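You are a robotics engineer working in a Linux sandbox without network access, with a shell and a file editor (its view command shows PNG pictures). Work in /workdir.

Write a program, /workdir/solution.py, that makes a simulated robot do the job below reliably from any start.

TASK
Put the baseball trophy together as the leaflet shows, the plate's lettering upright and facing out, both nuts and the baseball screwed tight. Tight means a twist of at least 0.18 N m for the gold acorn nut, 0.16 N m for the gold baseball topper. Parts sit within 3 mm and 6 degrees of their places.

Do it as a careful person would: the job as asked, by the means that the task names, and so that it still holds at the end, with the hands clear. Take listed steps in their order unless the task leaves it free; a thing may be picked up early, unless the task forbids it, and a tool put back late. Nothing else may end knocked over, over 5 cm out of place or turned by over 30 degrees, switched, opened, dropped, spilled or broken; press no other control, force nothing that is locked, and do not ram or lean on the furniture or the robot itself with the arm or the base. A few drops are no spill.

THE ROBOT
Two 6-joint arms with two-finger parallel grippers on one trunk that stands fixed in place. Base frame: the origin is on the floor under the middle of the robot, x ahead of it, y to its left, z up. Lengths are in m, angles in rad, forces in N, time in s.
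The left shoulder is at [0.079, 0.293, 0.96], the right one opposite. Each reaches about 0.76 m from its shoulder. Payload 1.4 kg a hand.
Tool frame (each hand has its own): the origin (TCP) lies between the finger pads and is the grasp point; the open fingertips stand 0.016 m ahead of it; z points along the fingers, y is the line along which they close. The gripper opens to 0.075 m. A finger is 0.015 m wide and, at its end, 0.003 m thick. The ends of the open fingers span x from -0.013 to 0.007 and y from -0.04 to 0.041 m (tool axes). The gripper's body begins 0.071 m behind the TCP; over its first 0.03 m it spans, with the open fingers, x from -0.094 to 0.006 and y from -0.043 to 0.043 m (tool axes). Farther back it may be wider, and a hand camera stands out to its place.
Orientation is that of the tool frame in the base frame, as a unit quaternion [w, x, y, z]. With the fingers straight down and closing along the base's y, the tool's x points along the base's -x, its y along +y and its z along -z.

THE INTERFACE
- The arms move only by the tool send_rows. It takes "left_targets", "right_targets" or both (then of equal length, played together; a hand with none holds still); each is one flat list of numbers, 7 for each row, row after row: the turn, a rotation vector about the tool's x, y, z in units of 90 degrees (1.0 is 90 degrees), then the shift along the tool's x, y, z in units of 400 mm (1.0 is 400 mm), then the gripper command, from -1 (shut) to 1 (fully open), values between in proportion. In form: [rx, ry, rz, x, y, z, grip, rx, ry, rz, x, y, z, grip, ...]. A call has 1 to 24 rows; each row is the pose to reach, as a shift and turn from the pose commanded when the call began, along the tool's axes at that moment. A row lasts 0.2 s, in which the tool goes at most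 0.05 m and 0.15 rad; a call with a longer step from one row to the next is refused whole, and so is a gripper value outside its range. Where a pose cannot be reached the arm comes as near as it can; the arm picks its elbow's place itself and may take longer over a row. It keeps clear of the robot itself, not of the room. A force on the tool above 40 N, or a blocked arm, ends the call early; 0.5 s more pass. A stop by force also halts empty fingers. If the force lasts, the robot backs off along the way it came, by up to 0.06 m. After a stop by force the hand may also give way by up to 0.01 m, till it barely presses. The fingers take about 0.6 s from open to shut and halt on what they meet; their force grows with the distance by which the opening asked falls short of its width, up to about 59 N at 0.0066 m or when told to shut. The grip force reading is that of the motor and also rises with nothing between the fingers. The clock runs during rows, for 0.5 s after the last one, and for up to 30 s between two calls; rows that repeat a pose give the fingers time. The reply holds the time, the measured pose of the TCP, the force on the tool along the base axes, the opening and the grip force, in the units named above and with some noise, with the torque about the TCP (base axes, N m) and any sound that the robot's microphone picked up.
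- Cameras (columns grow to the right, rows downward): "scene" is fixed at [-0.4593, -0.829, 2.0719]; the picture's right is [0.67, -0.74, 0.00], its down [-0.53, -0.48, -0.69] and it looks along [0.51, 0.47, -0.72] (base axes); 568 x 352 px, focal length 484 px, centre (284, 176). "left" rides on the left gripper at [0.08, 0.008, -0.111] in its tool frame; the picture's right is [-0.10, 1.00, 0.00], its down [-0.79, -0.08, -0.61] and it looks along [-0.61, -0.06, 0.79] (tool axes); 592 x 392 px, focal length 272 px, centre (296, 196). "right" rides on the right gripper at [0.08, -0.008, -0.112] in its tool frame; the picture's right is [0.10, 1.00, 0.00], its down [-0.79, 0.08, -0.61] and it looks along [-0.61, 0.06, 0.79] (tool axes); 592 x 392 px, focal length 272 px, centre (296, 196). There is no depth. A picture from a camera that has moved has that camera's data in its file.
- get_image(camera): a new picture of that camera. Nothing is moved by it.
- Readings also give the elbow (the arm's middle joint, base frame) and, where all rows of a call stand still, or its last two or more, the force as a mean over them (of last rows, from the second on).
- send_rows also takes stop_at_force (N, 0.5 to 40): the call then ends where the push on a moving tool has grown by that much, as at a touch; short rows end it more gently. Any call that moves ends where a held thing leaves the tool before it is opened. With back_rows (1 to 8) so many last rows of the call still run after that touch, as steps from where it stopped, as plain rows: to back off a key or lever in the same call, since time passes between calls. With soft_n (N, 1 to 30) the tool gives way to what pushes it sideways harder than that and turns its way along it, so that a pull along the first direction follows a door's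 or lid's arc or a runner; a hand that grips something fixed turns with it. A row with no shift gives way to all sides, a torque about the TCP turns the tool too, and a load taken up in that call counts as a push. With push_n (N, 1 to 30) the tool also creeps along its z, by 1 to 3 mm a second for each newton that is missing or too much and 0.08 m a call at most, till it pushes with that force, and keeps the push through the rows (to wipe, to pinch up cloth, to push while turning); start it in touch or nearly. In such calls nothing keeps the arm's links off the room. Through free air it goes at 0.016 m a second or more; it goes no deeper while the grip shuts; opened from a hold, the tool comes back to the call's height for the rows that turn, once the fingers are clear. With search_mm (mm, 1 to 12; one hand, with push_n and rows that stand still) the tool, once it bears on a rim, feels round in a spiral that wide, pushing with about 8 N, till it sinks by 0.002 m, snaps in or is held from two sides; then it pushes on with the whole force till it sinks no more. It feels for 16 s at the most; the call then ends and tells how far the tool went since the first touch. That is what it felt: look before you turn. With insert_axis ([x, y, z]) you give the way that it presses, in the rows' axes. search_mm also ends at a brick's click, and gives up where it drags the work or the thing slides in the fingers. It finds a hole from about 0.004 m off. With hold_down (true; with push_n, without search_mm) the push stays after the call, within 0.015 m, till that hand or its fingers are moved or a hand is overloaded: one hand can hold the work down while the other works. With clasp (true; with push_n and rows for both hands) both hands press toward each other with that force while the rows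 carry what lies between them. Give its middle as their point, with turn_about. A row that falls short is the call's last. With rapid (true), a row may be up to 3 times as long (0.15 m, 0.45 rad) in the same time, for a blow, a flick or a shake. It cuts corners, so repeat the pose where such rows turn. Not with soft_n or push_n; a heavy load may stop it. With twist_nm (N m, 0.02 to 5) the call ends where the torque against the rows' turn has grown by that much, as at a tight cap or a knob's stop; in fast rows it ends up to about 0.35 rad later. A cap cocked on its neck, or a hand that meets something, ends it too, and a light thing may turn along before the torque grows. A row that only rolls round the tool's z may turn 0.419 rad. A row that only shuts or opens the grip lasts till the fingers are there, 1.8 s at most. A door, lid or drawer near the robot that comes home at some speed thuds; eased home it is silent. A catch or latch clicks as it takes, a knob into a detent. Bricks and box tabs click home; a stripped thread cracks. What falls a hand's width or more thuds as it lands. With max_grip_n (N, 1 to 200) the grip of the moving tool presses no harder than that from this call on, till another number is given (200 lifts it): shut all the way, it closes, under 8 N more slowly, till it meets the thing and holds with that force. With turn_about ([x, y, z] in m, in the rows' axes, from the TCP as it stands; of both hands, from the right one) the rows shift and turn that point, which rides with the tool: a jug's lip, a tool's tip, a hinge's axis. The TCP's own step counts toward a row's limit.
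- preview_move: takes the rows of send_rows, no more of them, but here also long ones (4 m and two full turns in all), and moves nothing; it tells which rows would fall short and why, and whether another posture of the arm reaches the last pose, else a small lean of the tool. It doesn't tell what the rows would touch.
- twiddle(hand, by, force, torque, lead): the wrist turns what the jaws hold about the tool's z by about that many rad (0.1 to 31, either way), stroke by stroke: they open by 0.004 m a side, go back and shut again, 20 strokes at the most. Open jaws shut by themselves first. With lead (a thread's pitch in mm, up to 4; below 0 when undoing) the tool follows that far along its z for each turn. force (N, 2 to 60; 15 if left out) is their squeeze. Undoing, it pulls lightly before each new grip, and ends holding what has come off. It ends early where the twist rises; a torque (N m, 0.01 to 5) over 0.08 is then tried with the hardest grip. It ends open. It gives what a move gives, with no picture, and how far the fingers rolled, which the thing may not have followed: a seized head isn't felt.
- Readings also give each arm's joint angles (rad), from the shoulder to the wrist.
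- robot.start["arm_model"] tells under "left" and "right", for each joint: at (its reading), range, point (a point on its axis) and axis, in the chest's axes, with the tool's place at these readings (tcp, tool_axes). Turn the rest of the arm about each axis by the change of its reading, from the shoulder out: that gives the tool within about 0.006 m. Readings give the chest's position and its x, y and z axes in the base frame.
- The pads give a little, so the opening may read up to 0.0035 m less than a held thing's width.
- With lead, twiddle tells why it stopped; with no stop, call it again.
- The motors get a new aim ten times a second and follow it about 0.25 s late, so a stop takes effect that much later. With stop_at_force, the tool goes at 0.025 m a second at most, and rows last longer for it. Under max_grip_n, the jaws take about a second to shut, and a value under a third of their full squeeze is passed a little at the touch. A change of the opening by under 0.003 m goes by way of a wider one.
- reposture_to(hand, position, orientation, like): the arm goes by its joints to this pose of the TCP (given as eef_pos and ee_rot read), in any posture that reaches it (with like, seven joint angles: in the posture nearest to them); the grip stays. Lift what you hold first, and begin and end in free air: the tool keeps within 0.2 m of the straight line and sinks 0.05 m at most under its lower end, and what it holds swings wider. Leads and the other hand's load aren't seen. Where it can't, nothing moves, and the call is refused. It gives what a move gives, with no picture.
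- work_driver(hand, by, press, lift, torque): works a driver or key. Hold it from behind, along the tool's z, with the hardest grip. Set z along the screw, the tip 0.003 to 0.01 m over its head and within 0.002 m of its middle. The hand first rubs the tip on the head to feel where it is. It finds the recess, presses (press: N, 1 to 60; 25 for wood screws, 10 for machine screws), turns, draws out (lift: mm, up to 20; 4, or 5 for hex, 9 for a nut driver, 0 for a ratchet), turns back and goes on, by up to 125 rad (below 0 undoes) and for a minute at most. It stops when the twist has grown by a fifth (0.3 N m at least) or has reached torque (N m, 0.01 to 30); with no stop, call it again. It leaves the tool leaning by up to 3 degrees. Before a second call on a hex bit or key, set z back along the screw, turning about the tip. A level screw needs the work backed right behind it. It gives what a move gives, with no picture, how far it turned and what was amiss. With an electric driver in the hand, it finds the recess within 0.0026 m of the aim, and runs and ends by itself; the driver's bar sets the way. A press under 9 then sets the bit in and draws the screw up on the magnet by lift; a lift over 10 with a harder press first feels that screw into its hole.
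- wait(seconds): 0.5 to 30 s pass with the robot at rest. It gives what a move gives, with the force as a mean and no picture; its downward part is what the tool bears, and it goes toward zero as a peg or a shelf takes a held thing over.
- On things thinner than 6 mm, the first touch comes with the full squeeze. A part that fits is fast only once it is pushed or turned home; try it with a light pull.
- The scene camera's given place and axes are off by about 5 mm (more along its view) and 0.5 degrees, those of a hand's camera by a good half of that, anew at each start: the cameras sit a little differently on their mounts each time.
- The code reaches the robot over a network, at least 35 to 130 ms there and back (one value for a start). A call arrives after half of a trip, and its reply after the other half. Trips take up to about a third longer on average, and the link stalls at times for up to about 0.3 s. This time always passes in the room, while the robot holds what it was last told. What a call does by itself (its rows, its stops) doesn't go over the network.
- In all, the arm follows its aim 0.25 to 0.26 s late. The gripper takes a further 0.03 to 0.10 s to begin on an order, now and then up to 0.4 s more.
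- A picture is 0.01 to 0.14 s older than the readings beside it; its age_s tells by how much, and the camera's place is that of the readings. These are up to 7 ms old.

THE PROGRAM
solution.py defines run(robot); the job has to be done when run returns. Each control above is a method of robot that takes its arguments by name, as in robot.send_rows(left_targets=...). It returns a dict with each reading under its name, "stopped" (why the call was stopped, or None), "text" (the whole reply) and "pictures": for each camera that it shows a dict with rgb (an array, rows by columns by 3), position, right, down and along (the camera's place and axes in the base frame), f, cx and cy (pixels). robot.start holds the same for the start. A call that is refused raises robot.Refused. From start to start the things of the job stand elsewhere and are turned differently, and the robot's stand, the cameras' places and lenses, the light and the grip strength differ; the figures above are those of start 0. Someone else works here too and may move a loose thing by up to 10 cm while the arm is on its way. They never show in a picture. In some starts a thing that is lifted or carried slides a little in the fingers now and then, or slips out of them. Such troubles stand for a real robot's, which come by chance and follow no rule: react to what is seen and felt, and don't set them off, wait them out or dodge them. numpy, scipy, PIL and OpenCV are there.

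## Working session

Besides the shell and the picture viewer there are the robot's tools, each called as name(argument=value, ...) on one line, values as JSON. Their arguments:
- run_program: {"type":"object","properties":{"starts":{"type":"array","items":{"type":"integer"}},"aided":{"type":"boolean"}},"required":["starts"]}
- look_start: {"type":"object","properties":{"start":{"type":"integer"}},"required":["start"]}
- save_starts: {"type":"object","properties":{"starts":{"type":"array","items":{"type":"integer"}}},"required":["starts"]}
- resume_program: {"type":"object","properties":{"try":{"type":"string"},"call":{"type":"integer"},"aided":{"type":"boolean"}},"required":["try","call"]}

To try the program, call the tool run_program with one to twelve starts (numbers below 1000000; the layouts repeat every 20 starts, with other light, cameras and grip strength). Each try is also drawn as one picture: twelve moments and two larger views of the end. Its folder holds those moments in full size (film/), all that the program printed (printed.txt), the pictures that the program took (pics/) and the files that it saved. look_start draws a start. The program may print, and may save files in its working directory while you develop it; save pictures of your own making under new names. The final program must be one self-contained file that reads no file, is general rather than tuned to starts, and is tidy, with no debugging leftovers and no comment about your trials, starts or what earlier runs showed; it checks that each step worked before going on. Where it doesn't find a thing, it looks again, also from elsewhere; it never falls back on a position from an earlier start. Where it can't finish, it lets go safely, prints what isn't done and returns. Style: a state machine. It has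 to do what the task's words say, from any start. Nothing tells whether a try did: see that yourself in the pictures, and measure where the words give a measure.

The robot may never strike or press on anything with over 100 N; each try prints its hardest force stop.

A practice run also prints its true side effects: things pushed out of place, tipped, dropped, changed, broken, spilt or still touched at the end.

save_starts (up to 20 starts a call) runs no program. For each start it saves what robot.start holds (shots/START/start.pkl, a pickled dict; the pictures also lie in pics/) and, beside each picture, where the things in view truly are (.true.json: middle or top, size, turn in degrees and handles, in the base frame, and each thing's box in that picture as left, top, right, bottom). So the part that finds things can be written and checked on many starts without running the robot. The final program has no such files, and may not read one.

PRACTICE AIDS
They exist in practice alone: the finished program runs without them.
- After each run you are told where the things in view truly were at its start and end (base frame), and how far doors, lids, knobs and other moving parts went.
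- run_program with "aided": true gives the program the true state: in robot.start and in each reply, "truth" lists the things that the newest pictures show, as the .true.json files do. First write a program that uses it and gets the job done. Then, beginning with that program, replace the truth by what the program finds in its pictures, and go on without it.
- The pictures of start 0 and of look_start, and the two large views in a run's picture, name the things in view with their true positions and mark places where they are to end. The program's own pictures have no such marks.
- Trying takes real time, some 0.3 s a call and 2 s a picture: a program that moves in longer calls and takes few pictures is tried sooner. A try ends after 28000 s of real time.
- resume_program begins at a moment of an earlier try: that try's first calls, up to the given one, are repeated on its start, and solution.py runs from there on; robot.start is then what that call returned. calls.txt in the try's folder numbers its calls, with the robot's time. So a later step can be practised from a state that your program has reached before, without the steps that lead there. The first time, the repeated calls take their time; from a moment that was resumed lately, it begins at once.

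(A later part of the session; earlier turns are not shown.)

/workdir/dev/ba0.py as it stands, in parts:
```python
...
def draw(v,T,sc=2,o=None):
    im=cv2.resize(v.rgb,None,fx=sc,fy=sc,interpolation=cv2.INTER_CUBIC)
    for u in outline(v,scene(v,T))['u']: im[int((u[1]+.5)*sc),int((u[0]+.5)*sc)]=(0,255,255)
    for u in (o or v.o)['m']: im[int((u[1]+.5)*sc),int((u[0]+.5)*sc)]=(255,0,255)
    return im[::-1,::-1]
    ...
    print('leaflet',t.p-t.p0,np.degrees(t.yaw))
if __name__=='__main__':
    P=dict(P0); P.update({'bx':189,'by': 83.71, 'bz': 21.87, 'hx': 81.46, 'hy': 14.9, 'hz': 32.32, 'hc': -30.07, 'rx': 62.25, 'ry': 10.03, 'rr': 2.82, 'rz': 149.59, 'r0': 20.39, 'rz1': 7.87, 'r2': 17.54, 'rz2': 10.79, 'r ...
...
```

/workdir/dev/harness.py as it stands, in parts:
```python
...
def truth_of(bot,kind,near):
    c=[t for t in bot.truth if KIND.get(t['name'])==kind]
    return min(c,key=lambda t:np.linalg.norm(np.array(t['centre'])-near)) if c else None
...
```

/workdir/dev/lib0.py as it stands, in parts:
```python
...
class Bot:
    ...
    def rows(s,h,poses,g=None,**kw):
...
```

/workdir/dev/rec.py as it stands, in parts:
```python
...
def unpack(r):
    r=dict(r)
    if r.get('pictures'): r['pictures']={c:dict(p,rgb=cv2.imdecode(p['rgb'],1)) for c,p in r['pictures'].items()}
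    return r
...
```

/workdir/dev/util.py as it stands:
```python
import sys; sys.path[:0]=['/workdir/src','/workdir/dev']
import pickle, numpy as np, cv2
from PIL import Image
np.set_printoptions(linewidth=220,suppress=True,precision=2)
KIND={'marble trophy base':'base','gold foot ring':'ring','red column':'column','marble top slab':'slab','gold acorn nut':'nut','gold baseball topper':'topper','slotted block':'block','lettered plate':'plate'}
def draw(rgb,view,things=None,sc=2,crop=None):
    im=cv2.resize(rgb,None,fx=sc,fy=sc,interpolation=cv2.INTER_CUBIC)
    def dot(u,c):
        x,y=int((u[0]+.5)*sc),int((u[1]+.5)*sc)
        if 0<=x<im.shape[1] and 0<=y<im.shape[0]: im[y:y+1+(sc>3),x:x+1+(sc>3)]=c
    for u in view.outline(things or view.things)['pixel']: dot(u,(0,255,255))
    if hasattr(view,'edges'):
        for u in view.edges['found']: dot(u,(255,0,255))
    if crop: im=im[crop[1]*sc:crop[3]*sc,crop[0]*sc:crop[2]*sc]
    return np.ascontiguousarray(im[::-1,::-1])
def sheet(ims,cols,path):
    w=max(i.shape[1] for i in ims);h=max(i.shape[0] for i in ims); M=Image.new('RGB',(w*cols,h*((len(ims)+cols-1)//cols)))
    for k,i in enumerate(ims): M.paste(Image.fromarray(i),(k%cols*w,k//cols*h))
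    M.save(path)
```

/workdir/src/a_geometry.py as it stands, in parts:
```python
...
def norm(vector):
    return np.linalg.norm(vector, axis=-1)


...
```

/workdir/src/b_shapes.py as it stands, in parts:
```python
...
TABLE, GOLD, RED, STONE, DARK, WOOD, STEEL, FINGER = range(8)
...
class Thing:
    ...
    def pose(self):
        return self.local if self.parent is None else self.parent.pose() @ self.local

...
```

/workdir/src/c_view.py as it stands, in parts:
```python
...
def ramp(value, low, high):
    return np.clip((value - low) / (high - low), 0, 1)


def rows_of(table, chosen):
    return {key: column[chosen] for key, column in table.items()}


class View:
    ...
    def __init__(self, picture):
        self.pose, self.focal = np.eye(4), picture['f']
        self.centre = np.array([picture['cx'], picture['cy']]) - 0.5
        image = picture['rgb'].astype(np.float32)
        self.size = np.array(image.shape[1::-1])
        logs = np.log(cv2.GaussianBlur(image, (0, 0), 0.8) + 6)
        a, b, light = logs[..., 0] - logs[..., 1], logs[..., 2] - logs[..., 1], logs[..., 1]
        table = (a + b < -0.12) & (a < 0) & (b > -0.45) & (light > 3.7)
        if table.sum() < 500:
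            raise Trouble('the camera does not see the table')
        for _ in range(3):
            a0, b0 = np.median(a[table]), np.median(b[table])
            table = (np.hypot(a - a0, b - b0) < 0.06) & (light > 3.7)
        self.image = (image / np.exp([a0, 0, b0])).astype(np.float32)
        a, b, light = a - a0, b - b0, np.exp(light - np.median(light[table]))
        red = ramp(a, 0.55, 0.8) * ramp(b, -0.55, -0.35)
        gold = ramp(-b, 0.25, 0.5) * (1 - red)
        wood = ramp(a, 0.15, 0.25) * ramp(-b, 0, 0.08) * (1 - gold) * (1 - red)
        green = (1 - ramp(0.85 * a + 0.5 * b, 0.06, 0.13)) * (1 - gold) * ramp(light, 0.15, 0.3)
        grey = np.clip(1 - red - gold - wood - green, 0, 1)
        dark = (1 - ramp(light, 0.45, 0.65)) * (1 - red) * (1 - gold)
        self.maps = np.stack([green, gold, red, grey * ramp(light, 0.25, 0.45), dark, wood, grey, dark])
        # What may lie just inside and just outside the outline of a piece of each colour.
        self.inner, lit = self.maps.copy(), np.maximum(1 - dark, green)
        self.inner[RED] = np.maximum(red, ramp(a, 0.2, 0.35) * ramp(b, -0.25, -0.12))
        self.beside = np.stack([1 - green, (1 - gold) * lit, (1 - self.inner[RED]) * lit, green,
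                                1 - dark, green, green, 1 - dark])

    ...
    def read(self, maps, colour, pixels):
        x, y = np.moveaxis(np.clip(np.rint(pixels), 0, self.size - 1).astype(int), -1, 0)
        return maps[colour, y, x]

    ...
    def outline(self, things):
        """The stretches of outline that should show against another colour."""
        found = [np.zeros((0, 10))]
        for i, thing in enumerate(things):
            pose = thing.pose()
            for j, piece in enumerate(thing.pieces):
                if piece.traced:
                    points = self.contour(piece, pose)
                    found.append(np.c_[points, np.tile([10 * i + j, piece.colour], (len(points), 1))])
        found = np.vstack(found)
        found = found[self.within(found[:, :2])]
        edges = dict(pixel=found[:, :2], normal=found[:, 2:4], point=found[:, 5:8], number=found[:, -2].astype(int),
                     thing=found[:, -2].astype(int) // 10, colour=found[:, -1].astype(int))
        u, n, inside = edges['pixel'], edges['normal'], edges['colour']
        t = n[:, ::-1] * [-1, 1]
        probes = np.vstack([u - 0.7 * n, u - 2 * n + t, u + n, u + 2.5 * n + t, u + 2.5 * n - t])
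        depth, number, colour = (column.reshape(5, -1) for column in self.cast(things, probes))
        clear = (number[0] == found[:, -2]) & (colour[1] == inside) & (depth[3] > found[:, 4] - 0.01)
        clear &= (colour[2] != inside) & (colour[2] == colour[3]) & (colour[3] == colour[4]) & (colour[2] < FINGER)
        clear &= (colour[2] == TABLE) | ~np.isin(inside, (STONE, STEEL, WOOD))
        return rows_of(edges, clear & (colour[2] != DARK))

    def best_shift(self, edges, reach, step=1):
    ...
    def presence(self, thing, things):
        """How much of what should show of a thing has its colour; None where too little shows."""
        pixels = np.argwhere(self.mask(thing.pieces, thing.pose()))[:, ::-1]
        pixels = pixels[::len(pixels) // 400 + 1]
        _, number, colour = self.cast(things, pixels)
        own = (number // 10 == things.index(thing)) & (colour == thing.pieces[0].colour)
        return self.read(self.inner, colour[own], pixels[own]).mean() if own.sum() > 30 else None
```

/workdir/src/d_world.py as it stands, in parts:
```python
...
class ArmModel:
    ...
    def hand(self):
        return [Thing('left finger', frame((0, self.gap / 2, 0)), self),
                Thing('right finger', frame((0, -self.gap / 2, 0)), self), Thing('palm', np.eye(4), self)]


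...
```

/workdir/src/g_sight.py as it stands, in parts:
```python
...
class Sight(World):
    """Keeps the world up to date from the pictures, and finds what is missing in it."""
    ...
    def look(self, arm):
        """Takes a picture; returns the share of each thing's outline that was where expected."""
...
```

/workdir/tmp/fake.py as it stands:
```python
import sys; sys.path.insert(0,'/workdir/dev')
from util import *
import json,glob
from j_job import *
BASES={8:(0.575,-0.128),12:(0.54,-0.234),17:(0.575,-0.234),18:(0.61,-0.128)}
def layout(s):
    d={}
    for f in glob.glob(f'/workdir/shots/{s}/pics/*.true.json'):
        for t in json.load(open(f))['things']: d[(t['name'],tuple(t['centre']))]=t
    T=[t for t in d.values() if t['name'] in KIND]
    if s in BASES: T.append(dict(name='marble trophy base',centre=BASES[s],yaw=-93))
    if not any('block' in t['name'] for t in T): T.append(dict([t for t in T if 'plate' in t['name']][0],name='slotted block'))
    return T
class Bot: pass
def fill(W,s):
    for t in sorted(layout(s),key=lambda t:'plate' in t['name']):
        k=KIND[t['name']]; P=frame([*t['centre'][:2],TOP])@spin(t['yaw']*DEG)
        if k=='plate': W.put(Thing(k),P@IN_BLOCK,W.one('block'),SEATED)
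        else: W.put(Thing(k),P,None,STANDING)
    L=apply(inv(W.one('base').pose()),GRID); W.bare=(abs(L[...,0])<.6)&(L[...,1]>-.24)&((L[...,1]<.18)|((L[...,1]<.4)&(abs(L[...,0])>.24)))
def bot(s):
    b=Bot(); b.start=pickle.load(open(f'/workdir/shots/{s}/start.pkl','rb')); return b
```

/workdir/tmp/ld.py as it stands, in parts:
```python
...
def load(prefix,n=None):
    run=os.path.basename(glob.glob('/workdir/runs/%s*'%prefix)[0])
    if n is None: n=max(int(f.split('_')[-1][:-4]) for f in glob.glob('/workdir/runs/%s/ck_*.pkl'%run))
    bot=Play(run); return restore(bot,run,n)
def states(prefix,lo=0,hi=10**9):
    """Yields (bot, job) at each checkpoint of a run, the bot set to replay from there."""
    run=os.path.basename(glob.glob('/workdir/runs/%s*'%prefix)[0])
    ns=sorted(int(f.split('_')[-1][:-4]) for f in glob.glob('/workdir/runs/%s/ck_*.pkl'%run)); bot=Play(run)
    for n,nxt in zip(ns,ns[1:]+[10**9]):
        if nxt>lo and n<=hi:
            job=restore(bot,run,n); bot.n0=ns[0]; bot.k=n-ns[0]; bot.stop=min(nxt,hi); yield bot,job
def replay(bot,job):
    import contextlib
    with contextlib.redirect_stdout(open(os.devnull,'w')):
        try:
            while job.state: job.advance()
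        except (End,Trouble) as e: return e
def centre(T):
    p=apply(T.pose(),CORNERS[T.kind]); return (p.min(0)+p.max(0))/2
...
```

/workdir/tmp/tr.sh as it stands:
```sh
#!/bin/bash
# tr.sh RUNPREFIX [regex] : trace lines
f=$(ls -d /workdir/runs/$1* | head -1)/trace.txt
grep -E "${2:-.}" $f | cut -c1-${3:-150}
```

```bash
cd /workdir; cp -r src bak/src_2; cat > tmp/sh.py <<'E'
from ld import *
# sh.py RUN... : share statistics per kind over the replayed looks, and the low ones for things that are truly there
import collections
f=Sight.look; rows=[]
def g(W,arm):
    r=f(W,arm)
    for T,x in r.items():
        t=truth_of(bot,T.kind,centre(T))
        d=norm(centre(T)[:2]-t['centre'][:2])*1000 if t else -1
        rows.append((run,bot.n,T.kind,x,d,T.parent is not None,W.view.presence(T,W.things+arm.hand()) if T in W.things else None))
    return r
Sight.look=g
for run in sys.argv[1:]:
    for bot,job in states(run): replay(bot,job)
pickle.dump(rows,open('/workdir/tmp/sh.pkl','wb'))
for k in ('base','block','plate','ring','column','slab','nut','topper'):
  for on in (False,True):
    x=np.array([r[3] for r in rows if r[2]==k and 0<=r[4]<12 and r[5]==on])
    if len(x): print(k,on,len(x),np.round(np.percentile(x,[1,5,10,25,50]),2),'<.3:',(x<.3).sum())
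E
cd tmp; time python sh.py 028_start4 028_start5 028_start16; for s in 4 5; do ./tr.sh 028_start$s 'Trouble|^==' | grep -B1 Trouble | head -4; done
python - <<'E'
import sys; sys.path.insert(0,'/workdir/tmp')
from fake import *
print([ (s,[t['yaw'] for t in layout(s) if 'plate' in t['name']][0],[t.get('tilt') for t in layout(s) if 'plate' in t['name']][0]) for s in range(20)])
E
```

```text
base False 238 [0.   0.24 0.3  0.49 0.71] <.3: 24
base True 17 [0.63 0.64 0.64 0.67 0.7 ] <.3: 0
block False 132 [0.37 0.71 0.75 0.9  0.96] <.3: 0
plate True 262 [0. 0. 0. 0. 0.] <.3: 146
ring False 79 [0.65 0.86 0.91 0.98 1.  ] <.3: 0
ring True 225 [0.   0.   0.35 0.64 0.91] <.3: 20
column False 107 [0.76 0.81 0.86 0.93 0.99] <.3: 0
column True 99 [0.26 0.35 0.36 0.55 0.82] <.3: 3
slab False 78 [0.64 0.76 0.84 0.94 0.99] <.3: 0
slab True 97 [0.   0.   0.   0.41 0.86] <.3: 22
nut False 169 [0.71 0.82 0.87 0.93 0.97] <.3: 0
nut True 105 [0.   0.   0.37 0.44 0.68] <.3: 8
topper False 79 [0.64 0.69 0.78 0.89 0.96] <.3: 0
topper True 21 [0.   0.   0.   0.   0.47] <.3: 7
== 289 tighten
Trouble: the nut is not where it should be
--
== 297 tighten
== 128 fetch ring right [ 0.46 -0.12] tilt 0 mount [ 0.35 -0.16]
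Trouble: the ring is not where it should be
--
== 256 tighten
[(0, -96.0, 0), (1, -100.0, 0), (2, -93.0, 0), (3, -85.0, 0), (4, -109.0, 0), (5, -113.0, 0), (6, -105.0, 0), (7, -83.0, 0), (8, -99.0, 0), (9, -125.0, 0), (10, -68.0, 0), (11, -85.0, 0), (12, -54.0, 0), (13, -124.0, 0), (14, -125.0, 0), (15, -62.0, 0), (16, -67.0, 0), (17, -63.0, 0), (18, -104.0, 0), (19, -111.0, 0)]
real	3m34.446s
user	4m34.317s
sys	0m36.154s
```

```bash
cd /workdir/tmp; python - <<'E'
import pickle,itertools
rows=pickle.load(open('sh.pkl','rb'))
for (run,n),g in itertools.groupby(rows,key=lambda r:r[:2]):
    g=list(g)
    if any(r[3]<0.35 and r[2]!='plate' and (r[2]=='base' or r[5]) for r in g) and not (run.endswith('16') and n>825):
        print(run[4:],n,' '.join('%s%.2f/%s'%(r[2][:2],r[3],'%.2f'%r[6] if r[6] is not None else '-') for r in g if r[2]=='base' or r[5] and r[2]!='plate'))
E
```

```text
start4 260 ba0.80/0.98 sl0.99/0.99 co0.81/0.95 co0.35/0.94 ri0.86/0.82 ri0.88/0.86
start4 292 ba0.62/0.93 sl0.00/0.97 ri0.33/0.90 nu0.39/0.93
start4 294 ba0.43/0.86 sl0.00/0.96 ri0.00/0.91 nu0.00/0.97
start4 297 ba0.49/0.92 sl0.00/0.97 ri0.48/0.86 nu0.40/0.93
start4 299 ba0.48/0.95 sl0.00/0.97 ri0.35/0.86 nu0.44/0.90
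start4 301 ba0.43/0.87 sl0.00/0.96 ri0.00/0.91 nu0.00/0.95
start4 304 ba0.58/0.90 sl0.00/0.97 ri0.57/0.85 nu0.44/0.93
start4 306 ba0.63/0.89 sl0.00/0.97 ri0.40/0.90 nu0.38/0.92
start4 308 ba0.44/0.88 sl0.00/0.94 ri0.00/0.86 nu0.00/0.96
start4 311 ba0.49/0.93 sl0.00/0.97 ri0.52/0.91 nu0.49/0.94
start4 313 ba0.60/0.90 sl0.00/0.97 ri0.27/0.88 nu0.38/0.93
start4 315 ba0.44/0.89 sl0.00/0.96 ri0.00/0.91 nu0.00/0.95
start5 123 ba0.00/0.76 ri0.66/0.92
start5 128 ba0.00/0.81
start5 139 ba0.30/0.81
start5 147 ba0.34/0.83 ri0.86/0.96
start5 186 ba0.51/0.96 co0.35/0.96 ri0.80/0.90
start5 188 ba0.64/0.94 co0.34/0.97 ri0.66/0.91
start5 195 ba0.48/0.97 co0.91/0.96 co0.00/0.95 ri0.75/0.90
start5 237 ba0.24/0.79 co0.69/0.98 ri1.00/0.88 ri0.84/0.93
start5 239 ba0.24/0.76 ri0.96/0.92 ri0.82/0.94
start5 244 ba0.00/0.75 nu0.95/0.90 co0.90/0.96 ri1.00/0.87 ri0.85/0.92
start5 259 ba0.33/0.91 nu0.39/0.94 sl0.39/0.96 ri0.35/0.98 ri0.00/0.95
start5 261 ba0.32/0.87 co0.43/0.89 nu0.00/0.95 sl0.00/0.96 ri0.00/0.95 ri0.00/0.98
start5 264 ba0.31/0.88 nu0.52/0.91 sl0.41/0.97 ri0.38/0.95 ri0.00/0.95
start5 266 ba0.30/0.94 nu0.47/0.93 sl0.42/0.97 ri0.43/0.92 ri0.00/0.94
start5 268 ba0.35/0.87 co0.55/0.92 nu0.00/0.96 sl0.00/0.94 co0.60/0.87 ri0.00/0.95 ri0.00/0.94
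start5 271 ba0.28/0.95 nu0.44/0.93 sl0.42/0.97 ri0.58/0.95 ri0.00/0.94
start5 273 ba0.29/0.90 nu0.46/0.93 sl0.43/0.98 ri0.42/0.92 ri0.00/0.93
start5 275 ba0.33/0.90 co0.57/0.90 nu0.00/0.96 sl0.00/0.94 ri0.00/0.95 ri0.00/0.97
start5 278 ba0.34/0.90 nu0.41/0.92 sl0.41/0.97 ri0.52/0.96 ri0.00/0.94
start5 280 ba0.30/0.89 nu0.41/0.93 sl0.45/0.97 ri0.35/0.92 ri0.00/0.95
start5 282 ba0.32/0.92 co0.65/0.91 nu0.00/0.94 sl0.00/0.95 ri0.00/0.94 ri0.00/0.95
start16 200 ba0.88/0.98 co0.60/0.90 co0.26/0.92 nu0.71/0.90 ri0.90/0.76 ri0.74/0.85 sl0.99/1.00
start16 211 ba0.27/0.97 nu0.45/0.94 ri0.35/0.92 sl0.87/0.96
start16 218 ba0.26/0.98 nu0.44/0.94 ri0.42/0.97 sl0.86/0.97
start16 314 ba0.28/0.96 nu0.49/0.93 ri0.39/0.92 sl0.87/0.98
start16 321 ba0.26/0.98 nu0.42/0.94 ri0.35/0.95 sl0.87/0.97
start16 328 ba0.30/0.97 nu0.40/0.95 ri0.42/0.91 sl0.87/0.94
start16 425 ba0.34/0.97 nu0.40/0.94 ri0.30/0.93 sl0.86/0.96
start16 432 ba0.20/0.96 nu0.37/0.93 ri0.38/0.93 sl0.86/0.96
start16 439 ba0.25/0.96 nu0.39/0.92 ri0.38/0.93 sl0.87/0.96
start16 542 ba0.29/0.99 nu0.35/0.94 ri0.38/0.91 sl0.87/0.96
start16 639 ba0.40/0.99 co0.27/0.88 ri0.38/0.80 sl0.78/0.96 nu0.37/0.94
start16 653 ba0.35/0.96 co0.45/0.86 ri0.48/0.85 sl0.56/0.92 nu0.48/0.93
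start16 723 ba0.35/0.95 ri0.67/0.78 sl0.85/0.95 nu0.50/0.84
```

```bash
cd /workdir/tmp; cat > snap.py <<'E'
from ld import *
# snap.py RUN calls : keeps the world before these looks, and their pictures
import copy,types
os.makedirs('/workdir/tmp/snaps',exist_ok=True)
def keep(run,calls):
    f=Sight.look
    def g(W,arm):
        if bot.n+1 in calls:
            pic=unpack(bot.log[bot.k+1][2])
            class P(pickle.Pickler):
                def persistent_id(s,o):
                    if o is bot: return 'bot'
                    if type(o).__name__=='View': return 'none'
                    if type(o) is list:
                        for k,v in b_shapes.SHAPES.items():
                            if o is v: return k
            with open('/workdir/tmp/snaps/%s_%d.pkl'%(run,bot.n+1),'wb') as o: P(o).dump((W,arm,pic))
        return f(W,arm)
    Sight.look=g
    for c in calls:
        for bot,job in states(run,c-1,c): replay(bot,job)
    Sight.look=f
def fetch(name):
    b=types.SimpleNamespace()
    class U(pickle.Unpickler):
        def persistent_load(s,k): return b if k=='bot' else None if k=='none' else b_shapes.SHAPES[k]
    W,arm,pic=U(open('/workdir/tmp/snaps/%s.pkl'%name,'rb')).load(); b.get_image=lambda camera:pic
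    return W,arm,pic
if __name__=='__main__': keep(sys.argv[1],[int(c) for c in sys.argv[2].split(',')])
E
cat > sv.py <<'E'
from snap import *
# sv.py names... : looks at kept snapshots
ims=[]
names=sys.argv[1:] or sorted(f[:-4] for f in os.listdir('snaps'))
for name in names:
    W,arm,pic=fetch(name); before={T:T.pose() for T in W.things}; r=W.look(arm)
    print(name,' '.join('%s%.2f'%(t.kind[:2],x) for t,x in r.items()))
    ims.append(draw(np.clip(W.view.image,0,255).astype(np.uint8),W.view,W.things+arm.hand(),sc=2,crop=(60,0,532,300)))
sheet(ims[:4],2,'/workdir/tmp/a.png')
E
python snap.py 028_start5 123,139,244,261,259 & python snap.py 028_start4 294,292; python snap.py 028_start16 432,828; wait; ls snaps; python sv.py 028_start5_123 028_start5_244 028_start5_261 028_start4_294
```

```text
028_start16_432.pkl
028_start4_292.pkl
028_start4_294.pkl
028_start5_123.pkl
028_start5_139.pkl
028_start5_244.pkl
028_start5_259.pkl
028_start5_261.pkl
028_start5_123 ba0.00 nu1.00 sl0.84 co1.00 ri0.66 pl0.00
028_start5_244 ba0.00 nu0.95 co0.90 ri1.00 ri0.85 pl0.00
028_start5_261 ba0.32 bl0.99 co0.43 nu0.00 sl0.00 ri0.00 ri0.00 pl0.00
028_start4_294 ba0.43 sl0.00 bl1.00 ri0.00 nu0.00 pl0.00
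```

View /workdir/tmp/a.png

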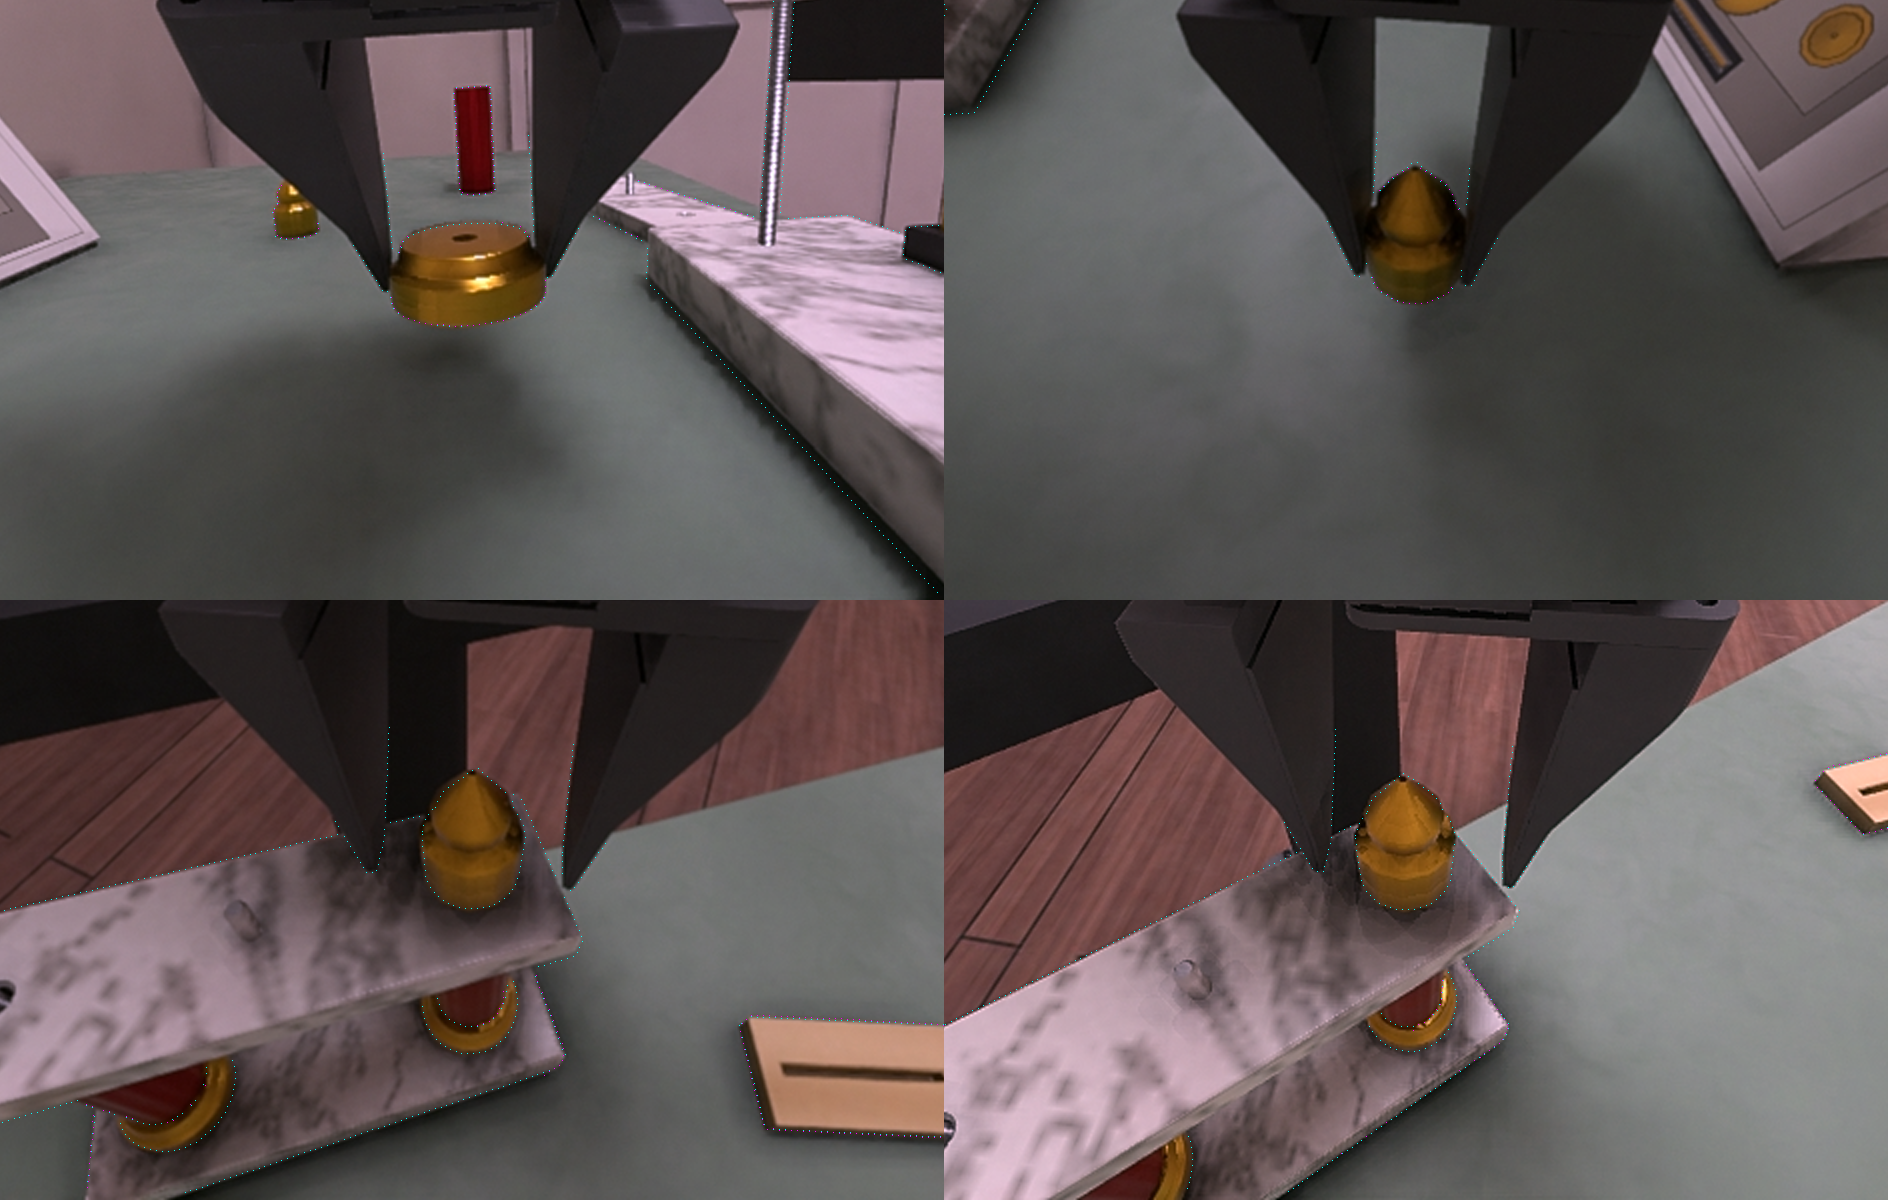

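```bash
cd /workdir; python - <<'E'
import re
p='src/c_view.py'; s=open(p).read()
s=s.replace("np.maximum(1 - dark, green)\n","ramp(light, 0.15, 0.3)\n")
s=s.replace("""        return rows_of(edges, clear & (colour[2] != DARK))
""","""        # Nothing can be told against the floor or in deep shadow.
        clear &= self.read(self.inner, inside, u + 4 * n) + self.read(self.beside, inside, u + 4 * n) > 0.5
        return rows_of(edges, clear & (colour[2] != DARK))
""")
open(p,'w').write(s)
E
cd tmp; python sv.py; python sv.py 028_start5_261 028_start4_294 028_start16_432 028_start5_139 >/dev/null
```

```text
028_start16_432 ba0.20 bl1.00 nu0.62 ri0.71 sl0.86 nu1.00 pl0.00
028_start4_292 ba0.57 sl0.00 bl0.98 ri0.67 nu0.71 pl0.00
028_start4_294 ba0.42 sl0.00 bl1.00 ri0.56 nu0.55 pl0.00
028_start5_123 ba0.00 nu1.00 sl0.84 co1.00 ri0.66 pl0.00
028_start5_139 ba0.30 ri0.69 pl0.00
028_start5_244 ba0.00 nu0.95 co0.90 ri1.00 ri1.00 pl0.00
028_start5_259 ba0.31 bl0.95 nu0.78 sl0.42 ri0.48 ri0.44 pl0.00
028_start5_261 ba0.34 bl0.99 co0.52 nu0.53 sl0.00 ri0.42 ri0.31 pl0.00
```

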